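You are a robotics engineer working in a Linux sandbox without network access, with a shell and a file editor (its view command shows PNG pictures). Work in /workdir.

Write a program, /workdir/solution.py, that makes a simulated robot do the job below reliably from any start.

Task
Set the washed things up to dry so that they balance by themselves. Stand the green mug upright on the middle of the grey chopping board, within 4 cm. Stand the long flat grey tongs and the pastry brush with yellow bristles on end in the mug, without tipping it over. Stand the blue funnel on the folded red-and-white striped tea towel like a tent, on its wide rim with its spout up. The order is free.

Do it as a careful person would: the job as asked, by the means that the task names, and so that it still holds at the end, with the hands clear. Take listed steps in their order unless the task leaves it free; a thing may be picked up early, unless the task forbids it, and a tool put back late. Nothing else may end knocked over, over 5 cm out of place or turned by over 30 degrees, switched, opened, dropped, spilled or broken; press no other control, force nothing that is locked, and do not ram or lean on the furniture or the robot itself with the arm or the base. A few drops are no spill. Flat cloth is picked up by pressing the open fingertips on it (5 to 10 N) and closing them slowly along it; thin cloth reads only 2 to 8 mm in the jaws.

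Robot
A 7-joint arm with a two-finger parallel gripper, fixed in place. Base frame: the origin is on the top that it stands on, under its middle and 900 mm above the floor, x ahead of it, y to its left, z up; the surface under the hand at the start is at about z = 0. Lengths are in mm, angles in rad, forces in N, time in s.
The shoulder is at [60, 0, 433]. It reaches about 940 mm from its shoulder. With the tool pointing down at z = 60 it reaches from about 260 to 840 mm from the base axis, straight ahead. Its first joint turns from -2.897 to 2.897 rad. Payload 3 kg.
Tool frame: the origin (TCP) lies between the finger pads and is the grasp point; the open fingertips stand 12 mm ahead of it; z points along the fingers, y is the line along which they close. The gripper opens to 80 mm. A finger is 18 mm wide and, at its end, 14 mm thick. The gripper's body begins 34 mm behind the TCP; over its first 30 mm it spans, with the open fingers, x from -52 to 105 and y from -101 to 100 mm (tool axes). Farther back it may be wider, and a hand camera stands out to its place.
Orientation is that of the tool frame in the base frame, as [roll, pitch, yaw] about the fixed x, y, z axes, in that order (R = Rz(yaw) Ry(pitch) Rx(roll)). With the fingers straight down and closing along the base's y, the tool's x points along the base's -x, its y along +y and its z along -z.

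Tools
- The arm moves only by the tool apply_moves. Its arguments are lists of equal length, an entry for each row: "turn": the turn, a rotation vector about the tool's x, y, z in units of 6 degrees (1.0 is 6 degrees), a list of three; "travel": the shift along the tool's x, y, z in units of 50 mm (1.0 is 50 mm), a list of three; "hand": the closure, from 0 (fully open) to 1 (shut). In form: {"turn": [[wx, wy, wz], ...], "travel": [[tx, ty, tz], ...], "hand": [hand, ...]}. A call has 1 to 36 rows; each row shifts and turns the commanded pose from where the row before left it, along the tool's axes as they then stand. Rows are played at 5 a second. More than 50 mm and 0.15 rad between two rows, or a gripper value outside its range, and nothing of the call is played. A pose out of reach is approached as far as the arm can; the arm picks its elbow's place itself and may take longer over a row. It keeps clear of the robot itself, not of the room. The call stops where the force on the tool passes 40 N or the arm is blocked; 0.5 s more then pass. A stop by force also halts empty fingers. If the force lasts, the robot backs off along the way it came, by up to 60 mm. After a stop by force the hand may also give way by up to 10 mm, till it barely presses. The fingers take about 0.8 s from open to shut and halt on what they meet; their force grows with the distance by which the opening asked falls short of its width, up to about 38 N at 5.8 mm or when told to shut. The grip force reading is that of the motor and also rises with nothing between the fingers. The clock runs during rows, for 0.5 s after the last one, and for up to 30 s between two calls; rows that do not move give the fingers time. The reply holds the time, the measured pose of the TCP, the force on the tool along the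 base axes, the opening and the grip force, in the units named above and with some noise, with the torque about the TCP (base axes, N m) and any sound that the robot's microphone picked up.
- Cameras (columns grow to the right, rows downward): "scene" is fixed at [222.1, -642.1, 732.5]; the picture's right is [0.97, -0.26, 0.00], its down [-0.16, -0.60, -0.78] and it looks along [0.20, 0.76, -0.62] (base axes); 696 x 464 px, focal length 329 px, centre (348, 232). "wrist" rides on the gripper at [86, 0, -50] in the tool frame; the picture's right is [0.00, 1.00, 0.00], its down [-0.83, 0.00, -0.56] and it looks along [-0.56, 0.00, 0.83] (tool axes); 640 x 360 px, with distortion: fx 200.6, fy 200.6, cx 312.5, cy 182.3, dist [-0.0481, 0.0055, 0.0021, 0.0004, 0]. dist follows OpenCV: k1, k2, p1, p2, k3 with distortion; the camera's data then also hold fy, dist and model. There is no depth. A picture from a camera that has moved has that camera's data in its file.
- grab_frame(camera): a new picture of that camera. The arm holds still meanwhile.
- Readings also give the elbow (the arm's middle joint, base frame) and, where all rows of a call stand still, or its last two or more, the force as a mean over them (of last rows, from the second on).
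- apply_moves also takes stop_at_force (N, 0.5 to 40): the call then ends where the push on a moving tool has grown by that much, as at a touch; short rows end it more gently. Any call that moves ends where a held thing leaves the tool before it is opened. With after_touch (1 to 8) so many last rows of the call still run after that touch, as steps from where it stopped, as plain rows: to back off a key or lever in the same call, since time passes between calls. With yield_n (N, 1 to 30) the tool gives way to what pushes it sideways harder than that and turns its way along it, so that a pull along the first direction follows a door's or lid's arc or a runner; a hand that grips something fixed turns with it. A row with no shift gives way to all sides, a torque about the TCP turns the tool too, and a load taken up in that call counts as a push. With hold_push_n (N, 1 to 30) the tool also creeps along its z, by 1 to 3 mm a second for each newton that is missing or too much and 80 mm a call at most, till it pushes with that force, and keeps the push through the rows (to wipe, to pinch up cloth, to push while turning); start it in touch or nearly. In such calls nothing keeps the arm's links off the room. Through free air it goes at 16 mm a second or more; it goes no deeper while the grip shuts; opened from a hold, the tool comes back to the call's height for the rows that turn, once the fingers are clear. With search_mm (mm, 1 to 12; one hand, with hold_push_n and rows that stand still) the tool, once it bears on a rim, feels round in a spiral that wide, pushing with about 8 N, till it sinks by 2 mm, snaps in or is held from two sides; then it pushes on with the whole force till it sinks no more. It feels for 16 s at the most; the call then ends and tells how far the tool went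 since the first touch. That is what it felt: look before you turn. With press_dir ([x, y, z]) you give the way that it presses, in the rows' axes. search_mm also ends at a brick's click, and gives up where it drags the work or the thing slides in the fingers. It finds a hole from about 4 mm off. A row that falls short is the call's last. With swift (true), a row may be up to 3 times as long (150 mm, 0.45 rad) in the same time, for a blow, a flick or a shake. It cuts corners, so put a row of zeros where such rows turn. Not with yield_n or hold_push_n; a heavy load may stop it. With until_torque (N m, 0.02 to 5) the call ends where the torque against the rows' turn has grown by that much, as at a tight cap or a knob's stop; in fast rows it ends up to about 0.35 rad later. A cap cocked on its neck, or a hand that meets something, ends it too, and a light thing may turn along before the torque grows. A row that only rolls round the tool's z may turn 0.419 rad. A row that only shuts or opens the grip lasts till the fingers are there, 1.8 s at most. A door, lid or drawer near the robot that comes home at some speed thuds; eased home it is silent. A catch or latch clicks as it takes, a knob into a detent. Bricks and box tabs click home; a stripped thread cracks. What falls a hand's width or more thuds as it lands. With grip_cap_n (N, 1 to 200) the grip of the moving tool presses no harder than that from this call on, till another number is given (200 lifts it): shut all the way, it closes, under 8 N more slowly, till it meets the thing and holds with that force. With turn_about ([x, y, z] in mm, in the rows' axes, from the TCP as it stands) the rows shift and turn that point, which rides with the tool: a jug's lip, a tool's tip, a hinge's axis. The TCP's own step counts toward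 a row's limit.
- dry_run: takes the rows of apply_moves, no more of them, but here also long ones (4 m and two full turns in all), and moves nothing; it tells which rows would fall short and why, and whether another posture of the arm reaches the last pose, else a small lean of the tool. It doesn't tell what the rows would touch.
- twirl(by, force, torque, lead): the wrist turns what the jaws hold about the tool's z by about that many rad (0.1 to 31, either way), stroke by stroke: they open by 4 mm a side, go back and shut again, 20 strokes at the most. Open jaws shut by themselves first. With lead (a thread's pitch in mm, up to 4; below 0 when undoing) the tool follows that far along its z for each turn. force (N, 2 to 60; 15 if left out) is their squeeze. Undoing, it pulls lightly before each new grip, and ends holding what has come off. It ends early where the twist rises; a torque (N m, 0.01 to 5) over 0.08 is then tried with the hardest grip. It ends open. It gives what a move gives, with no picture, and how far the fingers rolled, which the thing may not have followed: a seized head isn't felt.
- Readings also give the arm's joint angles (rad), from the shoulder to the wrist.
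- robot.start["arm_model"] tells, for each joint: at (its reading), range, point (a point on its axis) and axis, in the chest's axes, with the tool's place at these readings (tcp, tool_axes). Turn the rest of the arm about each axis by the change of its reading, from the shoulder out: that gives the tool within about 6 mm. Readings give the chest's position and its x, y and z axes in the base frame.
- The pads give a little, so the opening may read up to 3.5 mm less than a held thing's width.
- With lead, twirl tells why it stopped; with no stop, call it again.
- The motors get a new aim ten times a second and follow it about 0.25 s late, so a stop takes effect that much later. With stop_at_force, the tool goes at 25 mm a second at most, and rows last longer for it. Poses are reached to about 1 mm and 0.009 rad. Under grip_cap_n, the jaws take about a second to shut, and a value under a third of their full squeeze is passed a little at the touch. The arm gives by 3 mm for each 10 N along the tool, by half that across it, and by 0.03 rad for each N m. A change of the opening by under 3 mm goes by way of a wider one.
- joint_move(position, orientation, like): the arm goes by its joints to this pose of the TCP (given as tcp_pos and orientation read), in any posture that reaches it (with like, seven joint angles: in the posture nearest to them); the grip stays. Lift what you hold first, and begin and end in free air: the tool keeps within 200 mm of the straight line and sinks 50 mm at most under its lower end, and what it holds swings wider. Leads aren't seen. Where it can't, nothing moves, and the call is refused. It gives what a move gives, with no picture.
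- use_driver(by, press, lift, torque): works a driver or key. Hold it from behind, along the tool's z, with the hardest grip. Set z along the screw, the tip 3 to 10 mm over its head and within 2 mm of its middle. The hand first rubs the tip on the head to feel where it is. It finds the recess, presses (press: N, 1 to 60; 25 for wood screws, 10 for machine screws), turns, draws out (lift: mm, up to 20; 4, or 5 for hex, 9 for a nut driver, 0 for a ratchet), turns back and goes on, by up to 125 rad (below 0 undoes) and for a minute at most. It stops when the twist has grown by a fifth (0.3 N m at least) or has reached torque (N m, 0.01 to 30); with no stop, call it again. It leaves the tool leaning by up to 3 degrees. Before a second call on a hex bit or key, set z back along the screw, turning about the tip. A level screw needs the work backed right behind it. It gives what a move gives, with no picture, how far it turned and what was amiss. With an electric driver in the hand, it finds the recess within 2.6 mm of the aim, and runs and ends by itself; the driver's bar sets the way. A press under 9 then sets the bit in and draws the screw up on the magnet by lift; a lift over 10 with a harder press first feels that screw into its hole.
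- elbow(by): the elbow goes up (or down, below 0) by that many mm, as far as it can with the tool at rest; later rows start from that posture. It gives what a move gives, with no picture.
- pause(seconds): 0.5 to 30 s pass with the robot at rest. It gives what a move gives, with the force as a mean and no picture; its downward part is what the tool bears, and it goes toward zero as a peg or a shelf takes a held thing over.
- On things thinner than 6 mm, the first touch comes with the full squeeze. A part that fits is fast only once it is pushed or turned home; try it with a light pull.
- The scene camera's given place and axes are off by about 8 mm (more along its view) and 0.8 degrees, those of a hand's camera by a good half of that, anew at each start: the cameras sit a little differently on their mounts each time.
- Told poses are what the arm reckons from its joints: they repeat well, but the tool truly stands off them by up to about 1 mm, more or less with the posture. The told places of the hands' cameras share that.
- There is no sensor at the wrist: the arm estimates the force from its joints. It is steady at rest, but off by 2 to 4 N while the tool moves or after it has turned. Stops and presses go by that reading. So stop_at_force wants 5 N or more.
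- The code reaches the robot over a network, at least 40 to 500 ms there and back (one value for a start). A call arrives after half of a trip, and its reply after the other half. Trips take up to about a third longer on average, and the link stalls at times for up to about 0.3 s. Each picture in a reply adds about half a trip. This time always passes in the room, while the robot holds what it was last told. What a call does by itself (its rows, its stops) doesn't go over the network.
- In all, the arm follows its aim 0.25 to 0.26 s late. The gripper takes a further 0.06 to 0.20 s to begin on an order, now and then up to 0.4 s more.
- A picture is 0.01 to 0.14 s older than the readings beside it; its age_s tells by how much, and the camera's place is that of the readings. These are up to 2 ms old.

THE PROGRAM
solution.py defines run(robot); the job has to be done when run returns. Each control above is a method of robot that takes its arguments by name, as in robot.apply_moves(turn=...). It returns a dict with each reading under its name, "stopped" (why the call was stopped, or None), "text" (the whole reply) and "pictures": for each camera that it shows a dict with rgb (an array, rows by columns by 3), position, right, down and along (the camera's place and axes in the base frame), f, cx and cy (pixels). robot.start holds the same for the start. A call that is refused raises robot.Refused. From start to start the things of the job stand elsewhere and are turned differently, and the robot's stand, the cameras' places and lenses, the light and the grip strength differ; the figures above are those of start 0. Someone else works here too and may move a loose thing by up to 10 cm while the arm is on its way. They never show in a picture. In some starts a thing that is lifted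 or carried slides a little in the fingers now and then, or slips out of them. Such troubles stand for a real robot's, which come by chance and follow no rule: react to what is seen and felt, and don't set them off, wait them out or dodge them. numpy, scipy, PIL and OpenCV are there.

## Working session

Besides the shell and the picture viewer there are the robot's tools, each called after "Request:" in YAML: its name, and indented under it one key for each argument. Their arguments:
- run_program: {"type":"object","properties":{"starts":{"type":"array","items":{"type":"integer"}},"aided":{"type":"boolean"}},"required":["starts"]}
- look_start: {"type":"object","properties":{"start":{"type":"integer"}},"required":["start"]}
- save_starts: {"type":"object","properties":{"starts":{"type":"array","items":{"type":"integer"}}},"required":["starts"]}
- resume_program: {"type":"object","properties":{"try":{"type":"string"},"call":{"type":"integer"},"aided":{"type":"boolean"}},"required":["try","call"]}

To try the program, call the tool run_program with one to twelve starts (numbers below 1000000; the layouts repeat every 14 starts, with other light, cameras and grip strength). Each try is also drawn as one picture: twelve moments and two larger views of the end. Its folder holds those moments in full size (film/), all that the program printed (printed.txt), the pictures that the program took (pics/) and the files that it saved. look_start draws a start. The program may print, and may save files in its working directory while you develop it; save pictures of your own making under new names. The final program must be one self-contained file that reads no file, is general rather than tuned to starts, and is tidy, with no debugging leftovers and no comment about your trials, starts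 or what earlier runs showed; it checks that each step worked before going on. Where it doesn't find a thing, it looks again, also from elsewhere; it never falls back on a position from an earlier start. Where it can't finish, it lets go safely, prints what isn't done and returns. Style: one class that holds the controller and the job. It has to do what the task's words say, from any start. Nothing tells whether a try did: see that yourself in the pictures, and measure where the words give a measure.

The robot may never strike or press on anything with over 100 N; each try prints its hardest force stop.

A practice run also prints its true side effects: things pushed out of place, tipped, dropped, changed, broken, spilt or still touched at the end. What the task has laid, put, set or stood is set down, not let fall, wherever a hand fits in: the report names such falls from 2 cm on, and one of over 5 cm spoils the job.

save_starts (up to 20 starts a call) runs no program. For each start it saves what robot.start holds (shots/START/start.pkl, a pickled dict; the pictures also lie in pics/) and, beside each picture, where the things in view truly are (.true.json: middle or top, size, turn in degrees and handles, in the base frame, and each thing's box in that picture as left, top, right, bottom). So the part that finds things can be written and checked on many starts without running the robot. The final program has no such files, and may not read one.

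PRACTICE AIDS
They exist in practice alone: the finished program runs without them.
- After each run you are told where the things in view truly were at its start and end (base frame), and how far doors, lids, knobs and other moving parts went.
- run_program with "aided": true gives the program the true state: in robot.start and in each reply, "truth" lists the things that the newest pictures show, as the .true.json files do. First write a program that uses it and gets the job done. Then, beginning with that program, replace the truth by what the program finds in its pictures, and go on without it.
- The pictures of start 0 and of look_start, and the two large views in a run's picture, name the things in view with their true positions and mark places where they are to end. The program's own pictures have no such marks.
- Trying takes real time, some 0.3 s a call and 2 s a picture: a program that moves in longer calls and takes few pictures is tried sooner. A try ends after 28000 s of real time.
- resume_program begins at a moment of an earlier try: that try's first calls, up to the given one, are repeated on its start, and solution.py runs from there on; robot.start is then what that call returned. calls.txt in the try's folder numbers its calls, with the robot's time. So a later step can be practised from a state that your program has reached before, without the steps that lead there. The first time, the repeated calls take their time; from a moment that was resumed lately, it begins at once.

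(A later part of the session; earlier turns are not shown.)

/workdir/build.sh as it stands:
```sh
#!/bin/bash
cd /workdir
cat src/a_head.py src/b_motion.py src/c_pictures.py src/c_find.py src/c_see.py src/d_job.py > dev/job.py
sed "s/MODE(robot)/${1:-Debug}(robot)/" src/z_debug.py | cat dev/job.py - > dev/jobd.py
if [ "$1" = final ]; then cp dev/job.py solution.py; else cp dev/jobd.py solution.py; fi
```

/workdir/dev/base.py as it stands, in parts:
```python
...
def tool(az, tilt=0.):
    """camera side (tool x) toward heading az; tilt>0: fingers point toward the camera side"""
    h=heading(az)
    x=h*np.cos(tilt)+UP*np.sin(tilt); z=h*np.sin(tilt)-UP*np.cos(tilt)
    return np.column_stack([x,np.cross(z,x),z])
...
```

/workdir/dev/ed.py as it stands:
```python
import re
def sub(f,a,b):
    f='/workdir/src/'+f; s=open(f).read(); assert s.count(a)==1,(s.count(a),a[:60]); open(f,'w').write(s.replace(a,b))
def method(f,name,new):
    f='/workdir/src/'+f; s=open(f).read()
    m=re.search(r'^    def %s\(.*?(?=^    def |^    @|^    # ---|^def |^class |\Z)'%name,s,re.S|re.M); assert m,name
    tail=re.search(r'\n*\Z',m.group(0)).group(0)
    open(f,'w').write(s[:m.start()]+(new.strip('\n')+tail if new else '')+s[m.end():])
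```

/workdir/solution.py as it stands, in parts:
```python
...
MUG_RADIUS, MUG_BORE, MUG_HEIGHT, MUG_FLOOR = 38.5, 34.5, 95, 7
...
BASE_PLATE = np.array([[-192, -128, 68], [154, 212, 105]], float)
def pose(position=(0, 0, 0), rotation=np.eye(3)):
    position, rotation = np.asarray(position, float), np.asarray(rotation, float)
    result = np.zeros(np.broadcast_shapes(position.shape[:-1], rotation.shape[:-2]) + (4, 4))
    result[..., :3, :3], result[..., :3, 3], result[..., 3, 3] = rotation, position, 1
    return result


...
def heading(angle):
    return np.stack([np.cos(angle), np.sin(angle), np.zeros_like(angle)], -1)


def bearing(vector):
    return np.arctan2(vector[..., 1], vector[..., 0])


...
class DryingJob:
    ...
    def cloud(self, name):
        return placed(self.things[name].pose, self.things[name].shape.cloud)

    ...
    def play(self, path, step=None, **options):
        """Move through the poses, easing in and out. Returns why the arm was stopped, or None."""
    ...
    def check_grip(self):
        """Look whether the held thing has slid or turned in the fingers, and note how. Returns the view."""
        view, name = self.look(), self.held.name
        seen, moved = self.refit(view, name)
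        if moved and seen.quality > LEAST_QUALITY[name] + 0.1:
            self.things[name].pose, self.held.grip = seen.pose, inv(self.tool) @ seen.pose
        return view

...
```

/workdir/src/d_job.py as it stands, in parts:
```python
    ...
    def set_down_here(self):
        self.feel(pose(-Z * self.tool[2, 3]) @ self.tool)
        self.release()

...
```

View /workdir/pics/v.png

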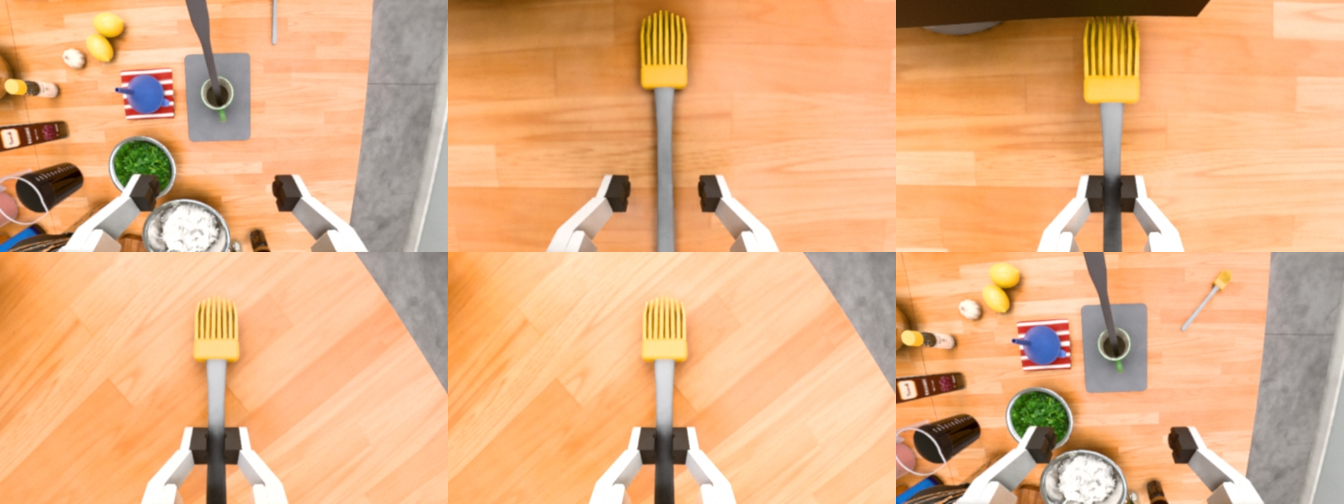

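```bash
cd /workdir && python - <<'EOF'
import sys; sys.path.insert(0,'/workdir/dev')
from ed import *
method('d_job.py','lift','''
    def lift(self):
        """Raise the held thing, out from under the base plate; a mug that has slid too far is set down again."""
        def off_plate(points):
            return (points - np.clip(points, *BASE_PLATE)) * [1, 1, 0]

        shifts = np.outer(range(0, 160, 10), heading(bearing(off_plate(self.tool[:3, 3]))))
        clear = norm(off_plate(self.cloud(self.held.name) + shifts[:, None]), axis=2).min(1) > 12
        self.play(pose([Z * 35, Z * 50 + shifts[clear.argmax()]]) @ self.tool, step=12)
        self.check_grip()
        if self.held.name == "mug" and inv(self.held.grip)[2, 3] > MUG_HEIGHT + 3:
            self.set_down_here()
            raise RuntimeError("the mug slid in the fingers")
''')
EOF
./build.sh final && awk 'length>120{print FILENAME": "FNR": "length}' solution.py; cp solution.py dev/final_v3.py; python -c "import solution"
```

```text
(no output)
```

Request:
run_program:
  starts: [3000,3001,3002,3003,3004,3007,3008,3009,3010,3011,3012,3013]
  aided: false

```text
start 3000: the program ran to its end; ended at 272 s after 143 calls; force stops 0; side effects: none; picture: runs/024_start3000/film.png
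truly, at the start (base frame, mm): mug middle [736.0, -263.0, 48.0], turned 174.0 degrees; grey chopping board top [431.0, -375.0, 8.0], turned 135.0 degrees; grey tongs middle [547.0, -79.0, 7.0], turned 136.0 degrees; mug top [754.0, -264.0, 7.0], turned 174.0 degrees; yellow pastry brush middle [415.0, 145.0, 5.0], turned 56.0 degrees; funnel middle [209.0, -137.0, 63.0], turned 55.0 degrees; folded tea towel middle [262.0, -516.0, 8.0], turned 135.0 degrees; sprung leg of the tongs middle [549.0, -82.0, 13.0], turned to -0.0 degrees (shut 0.0, open 9.0); grey chopping board middle [431.0, -375.0, 4.0], turned 135.0 degrees
truly, at the end (base frame, mm): mug middle [424.0, -368.0, 56.0], turned 155.0 degrees; grey chopping board top [431.0, -375.0, 8.0], turned 135.0 degrees; grey tongs middle [470.0, -331.0, 144.0], turned -121.0 degrees; mug top [440.0, -376.0, 15.0], turned 155.0 degrees; yellow pastry brush middle [446.0, -343.0, 111.0], turned 61.0 degrees; funnel middle [269.0, -507.0, 79.0], turned 33.0 degrees; folded tea towel middle [262.0, -516.0, 8.0], turned 135.0 degrees; lid middle [14.0, -721.0, 95.0], turned 135.0 degrees; lemon middle [76.0, -504.0, 28.0]; lemon middle [56.0, -438.0, 28.0]; balsamic bottle middle [106.0, -813.0, 144.0], turned 135.0 degrees; garlic bulb middle [21.0, -587.0, 26.0], turned 135.0 degrees; spice jar middle [14.0, -721.0, 50.0], turned 135.0 degrees
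truly, parts that move: sprung leg of the tongs turns from 0 (shut) to 9 (open) degrees: -0 at the start, -0 to 4 on the way, 2.2 at the end; head of the pepper mill turns from 0 (shut) to 360 (open) degrees: 0 at the start, 0 to 0 on the way, 0 at the end
Trying again: the mug may have been moved.
Everything is set up to dry.

start 3001: the program ran to its end; ended at 342 s after 167 calls; force stops 0; side effects: none; picture: runs/024_start3001/film.png
truly, at the start (base frame, mm): mug middle [725.0, 368.0, 48.0], turned 148.0 degrees; grey chopping board top [673.0, 98.0, 8.0], turned 87.0 degrees; grey tongs middle [453.0, 472.0, 7.0], turned 23.0 degrees; mug top [740.0, 359.0, 7.0], turned 148.0 degrees; yellow pastry brush middle [454.0, 220.0, 5.0], turned 108.0 degrees; funnel middle [342.0, -35.0, 63.0], turned 178.0 degrees; folded tea towel middle [550.0, -180.0, 8.0], turned 180.0 degrees; sprung leg of the tongs middle [449.0, 471.0, 13.0], turned to -0.0 degrees (shut 0.0, open 9.0)
truly, at the end (base frame, mm): mug middle [666.0, 105.0, 56.0], turned 125.0 degrees; grey chopping board top [673.0, 98.0, 8.0], turned 87.0 degrees; grey tongs middle [677.0, 36.0, 144.0], turned 92.0 degrees; mug top [676.0, 90.0, 15.0], turned 125.0 degrees; yellow pastry brush middle [661.0, 61.0, 113.0], turned -90.0 degrees; funnel middle [537.0, -181.0, 79.0], turned -179.0 degrees; folded tea towel middle [550.0, -180.0, 8.0], turned 180.0 degrees; lid middle [520.0, -500.0, 95.0], turned 180.0 degrees; lemon middle [410.0, -303.0, 28.0]; balsamic bottle middle [650.0, -500.0, 144.0], turned 180.0 degrees; garlic bulb middle [430.0, -400.0, 26.0], turned 180.0 degrees; lemon middle [349.0, -271.0, 28.0]; spice jar middle [520.0, -500.0, 50.0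], turned 180.0 degrees
truly, parts that move: sprung leg of the tongs turns from 0 (shut) to 9 (open) degrees: -0 at the start, -0 to 3.5 on the way, 0.6 at the end; induction plate heat dial turns from 210 (shut) to 0 (open) degrees: 210 at the start, 210 to 210 on the way, 210 at the end; head of the pepper mill turns from 0 (shut) to 360 (open) degrees: 0 at the start, 0 to 0 on the way, 0 at the end
Trying again: the tongs may have been moved.
Trying again: the brush left the fingers.
Everything is set up to dry.

start 3002: the program ran to its end; ended at 387 s after 170 calls; force stops 0; side effects: none; picture: runs/024_start3002/film.png
truly, at the start (base frame, mm): mug middle [740.0, 367.0, 48.0], turned 55.0 degrees; grey chopping board top [570.0, 90.0, 8.0], turned 180.0 degrees; grey tongs middle [501.0, 490.0, 7.0], turned 24.0 degrees; mug top [730.0, 353.0, 7.0], turned 55.0 degrees; yellow pastry brush middle [249.0, 296.0, 5.0], turned 173.0 degrees; funnel middle [310.0, 124.0, 63.0], turned -71.0 degrees; folded tea towel middle [550.0, -130.0, 8.0], turned 180.0 degrees; lemon middle [410.0, -253.0, 28.0]; lemon middle [349.0, -221.0, 28.0]; lid middle [650.0, -450.0, 282.0], turned 180.0 degrees; garlic bulb middle [430.0, -350.0, 26.0], turned 180.0 degrees; lid middle [520.0, -450.0, 95.0], turned 180.0 degrees; spice jar middle [520.0, -450.0, 50.0], turned 180.0 degrees; balsamic bottle middle [650.0, -450.0, 144.0], turned 180.0 degrees; steel bowl of chopped herbs middle [769.0, -141.0, 35.0], turned 180.0 degrees; grey chopping board middle [570.0, 90.0, 4.0], turned 180.0 degrees
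truly, at the end (base frame, mm): mug middle [577.0, 95.0, 56.0], turned 32.0 degrees; grey chopping board top [570.0, 90.0, 8.0], turned 180.0 degrees; grey tongs middle [508.0, 76.0, 144.0], turned 13.0 degrees; mug top [562.0, 85.0, 15.0], turned 32.0 degrees; yellow pastry brush middle [533.0, 68.0, 111.0], turned -166.0 degrees; funnel middle [539.0, -131.0, 79.0], turned 177.0 degrees; folded tea towel middle [550.0, -130.0, 8.0], turned 180.0 degrees; lid middle [650.0, -450.0, 282.0], turned 180.0 degrees; lid middle [520.0, -450.0, 95.0], turned 180.0 degrees; lemon middle [410.0, -253.0, 28.0]; balsamic bottle middle [650.0, -450.0, 144.0], turned 180.0 degrees; garlic bulb middle [430.0, -350.0, 26.0], turned 180.0 degrees; lemon middle [349.0, -221.0, 28.0]; spice jar middle [520.0, -450.0, 50.0], turned 180.0 degrees; sprung leg of the tongs middle [519.0, 79.0, 155.0], turned to 4.2 degrees (shut 0.0, open 9.0); steel bowl of chopped herbs middle [769.0, -141.0, 35.0], turned 180.0 degrees
truly, parts that move: sprung leg of the tongs turns from 0 (shut) to 9 (open) degrees: -0 at the start, -0 to 4.2 on the way, 4.2 at the end; head of the pepper mill turns from 0 (shut) to 360 (open) degrees: 0 at the start, 0 to 0 on the way, 0 at the end; third drawer slides from 0 (shut) to 495 (open) mm: 0 at the start, 0 to 0 on the way, 0 at the end
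Trying again: the tongs may have been moved.
Everything is set up to dry.

start 3003: the program ran to its end; ended at 292 s after 153 calls; force stops 0; side effects: none; picture: runs/024_start3003/film.png
truly, at the start (base frame, mm): mug middle [638.0, 284.0, 48.0], turned -127.0 degrees; grey chopping board top [596.0, 57.0, 8.0], turned 179.0 degrees; grey tongs middle [500.0, 436.0, 7.0], turned 4.0 degrees; mug top [649.0, 298.0, 7.0], turned -127.0 degrees; yellow pastry brush middle [180.0, 306.0, 5.0], turned -144.0 degrees; funnel middle [314.0, -68.0, 63.0], turned 91.0 degrees; folded tea towel middle [550.0, -180.0, 8.0], turned 180.0 degrees; lemon middle [349.0, -271.0, 28.0]; lemon middle [410.0, -303.0, 28.0]; grey chopping board middle [596.0, 57.0, 4.0], turned 179.0 degrees; steel bowl of chopped herbs middle [769.0, -191.0, 35.0], turned 180.0 degrees; garlic bulb middle [430.0, -400.0, 26.0], turned 180.0 degrees
truly, at the end (base frame, mm): mug middle [591.0, 50.0, 56.0], turned -130.0 degrees; grey chopping board top [596.0, 57.0, 8.0], turned 179.0 degrees; grey tongs middle [575.0, 111.0, 143.0], turned -57.0 degrees; mug top [602.0, 64.0, 15.0], turned -130.0 degrees; yellow pastry brush middle [609.0, 68.0, 120.0], turned 50.0 degrees; funnel middle [549.0, -170.0, 79.0], turned 91.0 degrees; folded tea towel middle [550.0, -180.0, 8.0], turned 180.0 degrees; lid middle [650.0, -500.0, 282.0], turned 180.0 degrees; lid middle [520.0, -500.0, 95.0], turned 180.0 degrees; lemon middle [410.0, -303.0, 28.0]; balsamic bottle middle [650.0, -500.0, 144.0], turned 180.0 degrees; garlic bulb middle [430.0, -400.0, 26.0], turned 180.0 degrees; lemon middle [349.0, -271.0, 28.0]; spice jar middle [520.0, -500.0, 50.0], turned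 180.0 degrees
truly, parts that move: sprung leg of the tongs turns from 0 (shut) to 9 (open) degrees: -0 at the start, -0 to 4.2 on the way, 2.3 at the end; head of the pepper mill turns from 0 (shut) to 360 (open) degrees: 0 at the start, 0 to 0 on the way, 0 at the end
Everything is set up to dry.

start 3004: the program ran to its end; ended at 293 s after 145 calls; force stops 0; side effects: none; picture: runs/024_start3004/film.png
truly, at the start (base frame, mm): mug middle [589.0, 329.0, 48.0], turned 38.0 degrees; grey chopping board top [618.0, 108.0, 8.0], turned 1.0 degrees; grey tongs middle [233.0, 463.0, 7.0], turned 151.0 degrees; mug top [575.0, 318.0, 7.0], turned 38.0 degrees; yellow pastry brush middle [334.0, 226.0, 5.0], turned -32.0 degrees; funnel middle [335.0, -72.0, 63.0], turned -1.0 degrees; folded tea towel middle [550.0, -180.0, 8.0], turned 180.0 degrees; sprung leg of the tongs middle [236.0, 461.0, 13.0], turned to -0.0 degrees (shut 0.0, open 9.0); top drawer middle [180.0, 274.0, -130.0], slid to 0.0 (shut 0.0, open 495.0)
truly, at the end (base frame, mm): mug middle [629.0, 109.0, 56.0], turned 14.0 degrees; grey chopping board top [618.0, 108.0, 8.0], turned 1.0 degrees; grey tongs middle [572.0, 67.0, 143.0], turned 44.0 degrees; mug top [611.0, 105.0, 15.0], turned 14.0 degrees; yellow pastry brush middle [586.0, 95.0, 121.0], turned -104.0 degrees; funnel middle [558.0, -180.0, 79.0], turned -1.0 degrees; folded tea towel middle [551.0, -180.0, 8.0], turned 179.0 degrees; lid middle [520.0, -500.0, 95.0], turned 180.0 degrees; lemon middle [410.0, -303.0, 28.0]; balsamic bottle middle [650.0, -500.0, 144.0], turned 180.0 degrees; garlic bulb middle [430.0, -400.0, 26.0], turned 180.0 degrees; lemon middle [349.0, -271.0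, 28.0]; spice jar middle [520.0, -500.0, 50.0], turned 180.0 degrees; sprung leg of the tongs middle [575.0, 69.0, 150.0], turned to 0.2 degrees (shut 0.0, open 9.0)
truly, parts that move: sprung leg of the tongs turns from 0 (shut) to 9 (open) degrees: -0 at the start, -0 to 3.8 on the way, 0.2 at the end; top drawer slides from 0 (shut) to 495 (open) mm: 0 at the start, 0 to 0 on the way, 0 at the end; head of the pepper mill turns from 0 (shut) to 360 (open) degrees: 0 at the start, 0 to 0 on the way, 0 at the end; second drawer slides from 0 (shut) to 495 (open) mm: 0 at the start, 0 to 0 on the way, 0 at the end
Trying again: the funnel left the fingers.
Everything is set up to dry.

start 3007: the program ran to its end; ended at 237 s after 129 calls; force stops 0; side effects: none; picture: runs/024_start3007/film.png
truly, at the start (base frame, mm): mug middle [820.0, 368.0, 48.0], turned -152.0 degrees; grey chopping board top [570.0, 40.0, 8.0], turned 180.0 degrees; grey tongs middle [525.0, 375.0, 7.0], turned 98.0 degrees; mug top [836.0, 377.0, 7.0], turned -152.0 degrees; yellow pastry brush middle [248.0, 280.0, 5.0], turned 83.0 degrees; funnel middle [334.0, -59.0, 63.0], turned 95.0 degrees; folded tea towel middle [550.0, -180.0, 8.0], turned 180.0 degrees; lemon middle [410.0, -303.0, 28.0]; lemon middle [349.0, -271.0, 28.0]; garlic bulb middle [430.0, -400.0, 26.0], turned 180.0 degrees; lid middle [520.0, -500.0, 95.0], turned 180.0 degrees; grey chopping board middle [570.0, 40.0, 4.0], turned 180.0 degrees; lid middle [650.0, -500.0, 282.0], turned 180.0 degrees; spice jar middle [520.0, -500.0, 50.0], turned 180.0 degrees; steel bowl of chopped herbs middle [769.0, -191.0, 35.0], turned 180.0 degrees; balsamic bottle middle [650.0,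 -500.0, 144.0], turned 180.0 degrees
truly, at the end (base frame, mm): mug middle [579.0, 15.0, 56.0], turned -80.0 degrees; grey chopping board top [570.0, 40.0, 8.0], turned 180.0 degrees; grey tongs middle [529.0, 59.0, 143.0], turned -28.0 degrees; mug top [576.0, 33.0, 15.0], turned -80.0 degrees; yellow pastry brush middle [609.0, 38.0, 114.0], turned 41.0 degrees; funnel middle [548.0, -171.0, 79.0], turned 95.0 degrees; folded tea towel middle [550.0, -180.0, 8.0], turned 180.0 degrees; lid middle [650.0, -500.0, 282.0], turned 180.0 degrees; lid middle [520.0, -500.0, 95.0], turned 180.0 degrees; lemon middle [410.0, -303.0, 28.0]; balsamic bottle middle [650.0, -500.0, 144.0], turned 180.0 degrees; garlic bulb middle [430.0, -400.0, 26.0], turned 180.0 degrees; lemon middle [349.0, -271.0, 28.0]; spice jar middle [520.0, -500.0, 50.0], turned 180.0 degrees; sprung leg of the tongs middle [537.0, 56.0, 153.0], turned to 2.5 degrees (shut 0.0, open 9.0)
truly, parts that move: sprung leg of the tongs turns from 0 (shut) to 9 (open) degrees: -0 at the start, -0 to 3.5 on the way, 2.5 at the end; head of the pepper mill turns from 0 (shut) to 360 (open) degrees: 0 at the start, 0 to 0 on the way, 0 at the end; second drawer slides from 0 (shut) to 495 (open) mm: 0 at the start, 0 to 0 on the way, 0 at the end; third drawer slides from 0 (shut) to 495 (open) mm: 0 at the start, 0 to 0 on the way, 0 at the end
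Everything is set up to dry.

start 3008: the program ran to its end; ended at 338 s after 153 calls; force stops 0; side effects: none; picture: runs/024_start3008/film.png
truly, at the start (base frame, mm): mug middle [773.0, 99.0, 48.0], turned 12.0 degrees; grey chopping board top [520.0, -10.0, 8.0], turned 180.0 degrees; grey tongs middle [613.0, 380.0, 7.0], turned 53.0 degrees; mug top [755.0, 96.0, 7.0], turned 12.0 degrees; yellow pastry brush middle [251.0, 165.0, 5.0], turned 179.0 degrees; funnel middle [261.0, 21.0, 63.0], turned 65.0 degrees; folded tea towel middle [500.0, -230.0, 8.0], turned 180.0 degrees; grey chopping board middle [520.0, -10.0, 4.0], turned 180.0 degrees; steel bowl of chopped herbs middle [719.0, -241.0, 35.0], turned 180.0 degrees; lemon middle [360.0, -353.0, 28.0]; lemon middle [299.0, -321.0, 28.0]; garlic bulb middle [380.0, -450.0, 26.0], turned 180.0 degrees
truly, at the end (base frame, mm): mug middle [528.0, -14.0, 56.0], turned -34.0 degrees; grey chopping board top [520.0, -10.0, 8.0], turned 180.0 degrees; grey tongs middle [459.0, 0.0, 144.0], turned -1.0 degrees; mug top [513.0, -4.0, 15.0], turned -34.0 degrees; yellow pastry brush middle [482.0, -15.0, 111.0], turned -179.0 degrees; funnel middle [505.0, -220.0, 79.0], turned 65.0 degrees; folded tea towel middle [500.0, -230.0, 8.0], turned 180.0 degrees; lid middle [600.0, -550.0, 282.0], turned 180.0 degrees; lid middle [470.0, -550.0, 95.0], turned 180.0 degrees; lemon middle [360.0, -353.0, 28.0]; lemon middle [299.0, -321.0, 28.0]; garlic bulb middle [380.0, -450.0, 26.0], turned 180.0 degrees; balsamic bottle middle [600.0, -550.0, 144.0], turned 180.0 degrees; spice jar middle [470.0, -550.0, 50.0], turned 180.0 degrees; sprung leg of the tongs middle [468.0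, 0.0, 153.0], turned to 2.7 degrees (shut 0.0, open 9.0)
truly, parts that move: sprung leg of the tongs turns from 0 (shut) to 9 (open) degrees: -0 at the start, -0 to 3.9 on the way, 2.7 at the end; head of the pepper mill turns from 0 (shut) to 360 (open) degrees: 0 at the start, 0 to 0 on the way, 0 at the end; right double base unit door turns from 0 (shut) to 108 (open) degrees: 0 at the start, 0 to 0 on the way, 0 at the end
Everything is set up to dry.

start 3009: the program ran to its end; ended at 448 s after 225 calls; force stops 0; side effects: none; picture: runs/024_start3009/film.png
truly, at the start (base frame, mm): mug middle [835.0, 381.0, 48.0], turned 33.0 degrees; grey chopping board top [543.0, 179.0, 8.0], turned 175.0 degrees; grey tongs middle [526.0, 432.0, 7.0], turned -22.0 degrees; mug top [820.0, 372.0, 7.0], turned 33.0 degrees; yellow pastry brush middle [289.0, 320.0, 5.0], turned 180.0 degrees; funnel middle [299.0, 180.0, 63.0], turned 4.0 degrees; folded tea towel middle [500.0, -130.0, 8.0], turned 180.0 degrees; sprung leg of the tongs middle [523.0, 434.0, 13.0], turned to -0.0 degrees (shut 0.0, open 9.0); grey chopping board middle [543.0, 179.0, 4.0], turned 175.0 degrees
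truly, at the end (base frame, mm): mug middle [537.0, 189.0, 56.0], turned 126.0 degrees; grey chopping board top [543.0, 179.0, 8.0], turned 175.0 degrees; grey tongs middle [526.0, 432.0, 7.0], turned -22.0 degrees; mug top [547.0, 175.0, 15.0], turned 126.0 degrees; yellow pastry brush middle [538.0, 142.0, 106.0], turned -105.0 degrees; funnel middle [507.0, -139.0, 79.0], turned -42.0 degrees; folded tea towel middle [500.0, -130.0, 8.0], turned 180.0 degrees; sprung leg of the tongs middle [523.0, 434.0, 13.0], turned to -0.0 degrees (shut 0.0, open 9.0)
truly, parts that move: sprung leg of the tongs turns from 0 (shut) to 9 (open) degrees: -0 at the start, -0 to -0 on the way, -0 at the end; head of the pepper mill turns from 0 (shut) to 360 (open) degrees: 0 at the start, 0 to 0 on the way, 0 at the end
The tongs can't be found.
Trying again: there is no clear way to move the tongs.
Trying again: there is no clear way to move the tongs.
Trying again: there is no clear way to move the tongs.
Trying again: there is no clear way to move the tongs.
Not done: tongs

start 3010: the program ran to its end; ended at 283 s after 143 calls; force stops 0; side effects: none; picture: runs/024_start3010/film.png
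truly, at the start (base frame, mm): mug middle [826.0, 97.0, 48.0], turned 165.0 degrees; grey chopping board top [554.0, 192.0, 8.0], turned 179.0 degrees; grey tongs middle [716.0, 367.0, 7.0], turned -15.0 degrees; mug top [843.0, 92.0, 7.0], turned 165.0 degrees; yellow pastry brush middle [275.0, 285.0, 5.0], turned 135.0 degrees; funnel middle [256.0, -77.0, 63.0], turned 90.0 degrees; folded tea towel middle [500.0, -230.0, 8.0], turned 180.0 degrees; lemon middle [360.0, -353.0, 28.0]; lemon middle [299.0, -320.0, 28.0]; garlic bulb middle [380.0, -450.0, 26.0], turned -180.0 degrees; steel bowl of chopped herbs middle [719.0, -240.0, 35.0], turned 180.0 degrees; lid middle [470.0, -550.0, 95.0], turned 180.0 degrees; lid middle [600.0, -550.0, 282.0], turned -180.0 degrees; spice jar middle [470.0, -550.0, 50.0], turned 180.0 degrees; balsamic bottle middle [600.0, -550.0, 144.0], turned -180.0 degrees
truly, at the end (base frame, mm): mug middle [549.0, 199.0, 56.0], turned 118.0 degrees; grey chopping board top [554.0, 192.0, 8.0], turned 179.0 degrees; grey tongs middle [544.0, 131.0, 144.0], turned 76.0 degrees; mug top [558.0, 183.0, 15.0], turned 118.0 degrees; yellow pastry brush middle [544.0, 164.0, 120.0], turned -74.0 degrees; funnel middle [492.0, -224.0, 79.0], turned 136.0 degrees; folded tea towel middle [500.0, -230.0, 8.0], turned -180.0 degrees; lid middle [600.0, -550.0, 282.0], turned -180.0 degrees; lid middle [470.0, -550.0, 95.0], turned 180.0 degrees; lemon middle [360.0, -353.0, 28.0]; lemon middle [299.0, -320.0, 28.0]; garlic bulb middle [380.0, -450.0, 26.0], turned -180.0 degrees; balsamic bottle middle [600.0, -550.0, 144.0], turned -180.0 degrees; spice jar middle [470.0, -550.0, 50.0], turned 180.0 degrees
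truly, parts that move: sprung leg of the tongs turns from 0 (shut) to 9 (open) degrees: -0 at the start, -0 to 4 on the way, 0.2 at the end; induction plate heat dial turns from 210 (shut) to 0 (open) degrees: 210 at the start, 210 to 210 on the way, 210 at the end; head of the pepper mill turns from 0 (shut) to 360 (open) degrees: 0 at the start, 0 to 0 on the way, 0 at the end; right double base unit door turns from 0 (shut) to 108 (open) degrees: 0 at the start, 0 to 0 on the way, 0 at the end
Trying again: the mug may have been moved.
Everything is set up to dry.

start 3011: the program ran to its end; ended at 313 s after 148 calls; force stops 0; side effects: none; picture: runs/024_start3011/film.png
truly, at the start (base frame, mm): mug middle [680.0, 275.0, 48.0], turned -141.0 degrees; grey chopping board top [570.0, 40.0, 8.0], turned 180.0 degrees; grey tongs middle [614.0, 393.0, 7.0], turned 6.0 degrees; mug top [694.0, 286.0, 7.0], turned -141.0 degrees; yellow pastry brush middle [307.0, 411.0, 5.0], turned 77.0 degrees; funnel middle [297.0, 14.0, 63.0], turned -145.0 degrees; folded tea towel middle [550.0, -180.0, 8.0], turned 180.0 degrees; grey chopping board middle [570.0, 40.0, 4.0], turned 180.0 degrees; lemon middle [349.0, -271.0, 28.0]; lemon middle [410.0, -303.0, 28.0]; steel bowl of chopped herbs middle [769.0, -191.0, 35.0], turned 180.0 degrees
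truly, at the end (base frame, mm): mug middle [564.0, 34.0, 56.0], turned -141.0 degrees; grey chopping board top [570.0, 40.0, 8.0], turned 180.0 degrees; grey tongs middle [555.0, 94.0, 143.0], turned -64.0 degrees; mug top [578.0, 45.0, 15.0], turned -141.0 degrees; yellow pastry brush middle [553.0, 67.0, 111.0], turned 118.0 degrees; funnel middle [542.0, -186.0, 79.0], turned -145.0 degrees; folded tea towel middle [550.0, -180.0, 8.0], turned 180.0 degrees; lid middle [650.0, -500.0, 282.0], turned 180.0 degrees; lid middle [520.0, -500.0, 95.0], turned 180.0 degrees; lemon middle [410.0, -303.0, 28.0]; balsamic bottle middle [650.0, -500.0, 144.0], turned 180.0 degrees; garlic bulb middle [430.0, -400.0, 26.0], turned 180.0 degrees; lemon middle [349.0, -271.0, 28.0]; spice jar middle [520.0, -500.0, 50.0], turned 180.0 degrees
truly, parts that move: sprung leg of the tongs turns from 0 (shut) to 9 (open) degrees: -0 at the start, -0 to 3.4 on the way, 3.2 at the end; head of the pepper mill turns from 0 (shut) to 360 (open) degrees: 0 at the start, 0 to 0 on the way, 0 at the end; right double base unit door turns from 0 (shut) to 108 (open) degrees: 0 at the start, 0 to 0 on the way, 0 at the end; second drawer slides from 0 (shut) to 495 (open) mm: 0 at the start, 0 to 0 on the way, 0 at the end
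Trying again: the tongs left the fingers.
Everything is set up to dry.

start 3012: the program ran to its end; ended at 276 s after 145 calls; force stops 0; side effects: none; picture: runs/024_start3012/film.png
truly, at the start (base frame, mm): mug middle [583.0, 205.0, 48.0], turned -92.0 degrees; grey chopping board top [587.0, -57.0, 8.0], turned 3.0 degrees; grey tongs middle [834.0, 350.0, 7.0], turned 37.0 degrees; mug top [584.0, 223.0, 7.0], turned -92.0 degrees; yellow pastry brush middle [358.0, 169.0, 5.0], turned 138.0 degrees; funnel middle [275.0, -20.0, 63.0], turned 149.0 degrees; folded tea towel middle [550.0, -280.0, 8.0], turned 180.0 degrees; lemon middle [349.0, -371.0, 28.0]; lemon middle [410.0, -403.0, 28.0]; garlic bulb middle [430.0, -500.0, 26.0], turned 180.0 degrees; grey chopping board middle [587.0, -57.0, 4.0], turned 3.0 degrees; lid middle [520.0, -600.0, 95.0], turned 180.0 degrees; lid middle [650.0, -600.0, 282.0], turned 180.0 degrees; spice jar middle [520.0, -600.0, 50.0], turned 180.0 degrees; steel bowl of chopped herbs middle [769.0, -291.0, 35.0], turned 180.0 degrees; balsamic bottle middle [650.0, -600.0, 144.0], turned 180.0 degrees
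truly, at the end (base frame, mm): mug middle [581.0, -65.0, 56.0], turned -136.0 degrees; grey chopping board top [587.0, -57.0, 8.0], turned 3.0 degrees; grey tongs middle [566.0, -6.0, 143.0], turned -59.0 degrees; mug top [594.0, -52.0, 15.0], turned -136.0 degrees; yellow pastry brush middle [590.0, -45.0, 121.0], turned 60.0 degrees; funnel middle [548.0, -271.0, 79.0], turned 82.0 degrees; folded tea towel middle [550.0, -280.0, 8.0], turned 180.0 degrees; lid middle [650.0, -600.0, 282.0], turned 180.0 degrees; lemon middle [410.0, -403.0, 28.0]; lid middle [520.0, -600.0, 95.0], turned 180.0 degrees; lemon middle [349.0, -371.0, 28.0]; garlic bulb middle [430.0, -500.0, 26.0], turned 180.0 degrees; balsamic bottle middle [650.0, -600.0, 144.0], turned 180.0 degrees; spice jar middle [520.0, -600.0, 50.0], turned 180.0 degrees
truly, parts that move: sprung leg of the tongs turns from 0 (shut) to 9 (open) degrees: -0 at the start, -0 to 3.8 on the way, 1.7 at the end; top drawer slides from 0 (shut) to 495 (open) mm: 0 at the start, 0 to 0 on the way, 0 at the end; second drawer slides from 0 (shut) to 495 (open) mm: 0 at the start, 0 to 0 on the way, 0 at the end; induction plate heat dial turns from 210 (shut) to 0 (open) degrees: 210 at the start, 210 to 210 on the way, 210 at the end; head of the pepper mill turns from 0 (shut) to 360 (open) degrees: 0 at the start, 0 to 0 on the way, 0 at the end; right double base unit door turns from 0 (shut) to 108 (open) degrees: 0 at the start, 0 to 0 on the way, 0 at the end
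Trying again: the mug may have been moved.
Everything is set up to dry.

start 3013: the program ran to its end; ended at 304 s after 143 calls; force stops 0; side effects: none; picture: runs/024_start3013/film.png
truly, at the start (base frame, mm): mug middle [673.0, 280.0, 48.0], turned 89.0 degrees; grey chopping board top [570.0, 40.0, 8.0], turned 180.0 degrees; grey tongs middle [431.0, 429.0, 7.0], turned -167.0 degrees; mug top [673.0, 262.0, 7.0], turned 89.0 degrees; yellow pastry brush middle [356.0, 282.0, 5.0], turned -170.0 degrees; funnel middle [298.0, -26.0, 63.0], turned 62.0 degrees; folded tea towel middle [550.0, -180.0, 8.0], turned 180.0 degrees; sprung leg of the tongs middle [434.0, 429.0, 13.0], turned to -0.0 degrees (shut 0.0, open 9.0); grey chopping board middle [570.0, 40.0, 4.0], turned 180.0 degrees
truly, at the end (base frame, mm): mug middle [575.0, 48.0, 56.0], turned 70.0 degrees; grey tongs middle [545.0, -18.0, 144.0], turned 62.0 degrees; mug top [568.0, 31.0, 15.0], turned 70.0 degrees; yellow pastry brush middle [565.0, 22.0, 120.0], turned -78.0 degrees; funnel middle [553.0, -171.0, 79.0], turned 63.0 degrees; folded tea towel middle [550.0, -180.0, 8.0], turned 180.0 degrees; lid middle [650.0, -500.0, 282.0], turned 180.0 degrees; lid middle [520.0, -500.0, 95.0], turned 180.0 degrees; lemon middle [410.0, -303.0, 28.0]; balsamic bottle middle [650.0, -500.0, 144.0], turned 180.0 degrees; garlic bulb middle [430.0, -400.0, 26.0], turned 180.0 degrees; lemon middle [349.0, -271.0, 28.0]; sprung leg of the tongs middle [548.0, -14.0, 151.0], turned to 0.7 degrees (shut 0.0, open 9.0); spice jar middle [520.0, -500.0, 50.0], turned 180.0 degrees
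truly, parts that move: sprung leg of the tongs turns from 0 (shut) to 9 (open) degrees: -0 at the start, -0 to 4 on the way, 0.7 at the end; head of the pepper mill turns from 0 (shut) to 360 (open) degrees: 0 at the start, 0 to 0 on the way, 0 at the end
Trying again: the funnel may have been moved.
Everything is set up to dry.
```

```bash
cd /workdir && ls && ls runs | tail -15 && ls runs/024_start3009 runs/024_start3009/pics && cat runs/024_start3009/printed.txt && wc -l solution.py src/*.py
```

```text
build.sh
dev
pics
runs
shots
solution.py
src
src_aided_backup
src_bak_012
src_bak_019
start0
021_start1021
022_start2001
023_start2001
024_start3000
024_start3001
024_start3002
024_start3003
024_start3004
024_start3007
024_start3008
024_start3009
024_start3010
024_start3011
024_start3012
024_start3013
runs/024_start3009:
calls.txt
film
film.png
pics
printed.txt
solution.py

runs/024_start3009/pics:
000_scene.json
000_scene.png
000_wrist.json
000_wrist.png
003_wrist.json
003_wrist.png
006_wrist.json
006_wrist.png
008_wrist.json
008_wrist.png
011_wrist.json
011_wrist.png
013_wrist.json
013_wrist.png
016_wrist.json
016_wrist.png
018_wrist.json
018_wrist.png
021_wrist.json
021_wrist.png
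023_wrist.json
023_wrist.png
026_wrist.json
026_wrist.png
028_wrist.json
028_wrist.png
031_wrist.json
031_wrist.png
033_wrist.json
033_wrist.png
036_wrist.json
036_wrist.png
038_wrist.json
038_wrist.png
044_wrist.json
044_wrist.png
047_wrist.json
047_wrist.png
050_wrist.json
050_wrist.png
058_wrist.json
058_wrist.png
060_wrist.json
060_wrist.png
062_wrist.json
062_wrist.png
065_wrist.json
065_wrist.png
067_wrist.json
067_wrist.png
073_wrist.json
073_wrist.png
075_wrist.json
075_wrist.png
079_wrist.json
079_wrist.png
086_wrist.json
086_wrist.png
089_wrist.json
089_wrist.png
091_wrist.json
091_wrist.png
092_scene.json
092_scene.png
094_wrist.json
094_wrist.png
096_wrist.json
096_wrist.png
102_wrist.json
102_wrist.png
104_wrist.json
104_wrist.png
105_scene.json
105_scene.png
110_wrist.json
110_wrist.png
111_scene.json
111_scene.png
117_wrist.json
117_wrist.png
120_wrist.json
120_wrist.png
122_wrist.json
122_wrist.png
124_wrist.json
124_wrist.png
127_wrist.json
127_wrist.png
129_wrist.json
129_wrist.png
131_wrist.json
131_wrist.png
134_wrist.json
134_wrist.png
136_wrist.json
136_wrist.png
139_wrist.json
139_wrist.png
141_wrist.json
141_wrist.png
144_wrist.json
144_wrist.png
146_wrist.json
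146_wrist.png
148_wrist.json
148_wrist.png
150_wrist.json
150_wrist.png
153_wrist.json
153_wrist.png
155_wrist.json
155_wrist.png
157_wrist.json
157_wrist.png
160_wrist.json
160_wrist.png
163_wrist.json
163_wrist.png
165_wrist.json
165_wrist.png
167_wrist.json
167_wrist.png
169_wrist.json
169_wrist.png
171_wrist.json
171_wrist.png
174_wrist.json
174_wrist.png
176_wrist.json
176_wrist.png
178_wrist.json
178_wrist.png
181_wrist.json
181_wrist.png
183_wrist.json
183_wrist.png
186_wrist.json
186_wrist.png
188_wrist.json
188_wrist.png
190_wrist.json
190_wrist.png
192_wrist.json
192_wrist.png
195_wrist.json
195_wrist.png
197_wrist.json
197_wrist.png
199_wrist.json
199_wrist.png
202_wrist.json
202_wrist.png
204_wrist.json
204_wrist.png
206_wrist.json
206_wrist.png
209_wrist.json
209_wrist.png
211_wrist.json
211_wrist.png
213_wrist.json
213_wrist.png
215_wrist.json
215_wrist.png
217_wrist.json
217_wrist.png
220_wrist.json
220_wrist.png
223_wrist.json
223_wrist.png
225_wrist.json
225_wrist.png
227_wrist.json
227_wrist.png
229_wrist.json
229_wrist.png
232_wrist.json
232_wrist.png
234_wrist.json
234_wrist.png
236_wrist.json
236_wrist.png
238_wrist.json
238_wrist.png
240_wrist.json
240_wrist.png
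244_wrist.json
244_wrist.png
247_wrist.json
247_wrist.png
249_wrist.json
249_wrist.png
252_wrist.json
252_wrist.png
254_wrist.json
254_wrist.png
256_wrist.json
256_wrist.png
The tongs can't be found.
Trying again: there is no clear way to move the tongs.
Trying again: there is no clear way to move the tongs.
Trying again: there is no clear way to move the tongs.
Trying again: there is no clear way to move the tongs.
Not done: tongs
  1211 solution.py
   209 src/a_head.py
   201 src/b_motion.py
   231 src/c_find.py
   125 src/c_pictures.py
   108 src/c_see.py
   337 src/d_job.py
   107 src/z_debug.py
  2529 total
```

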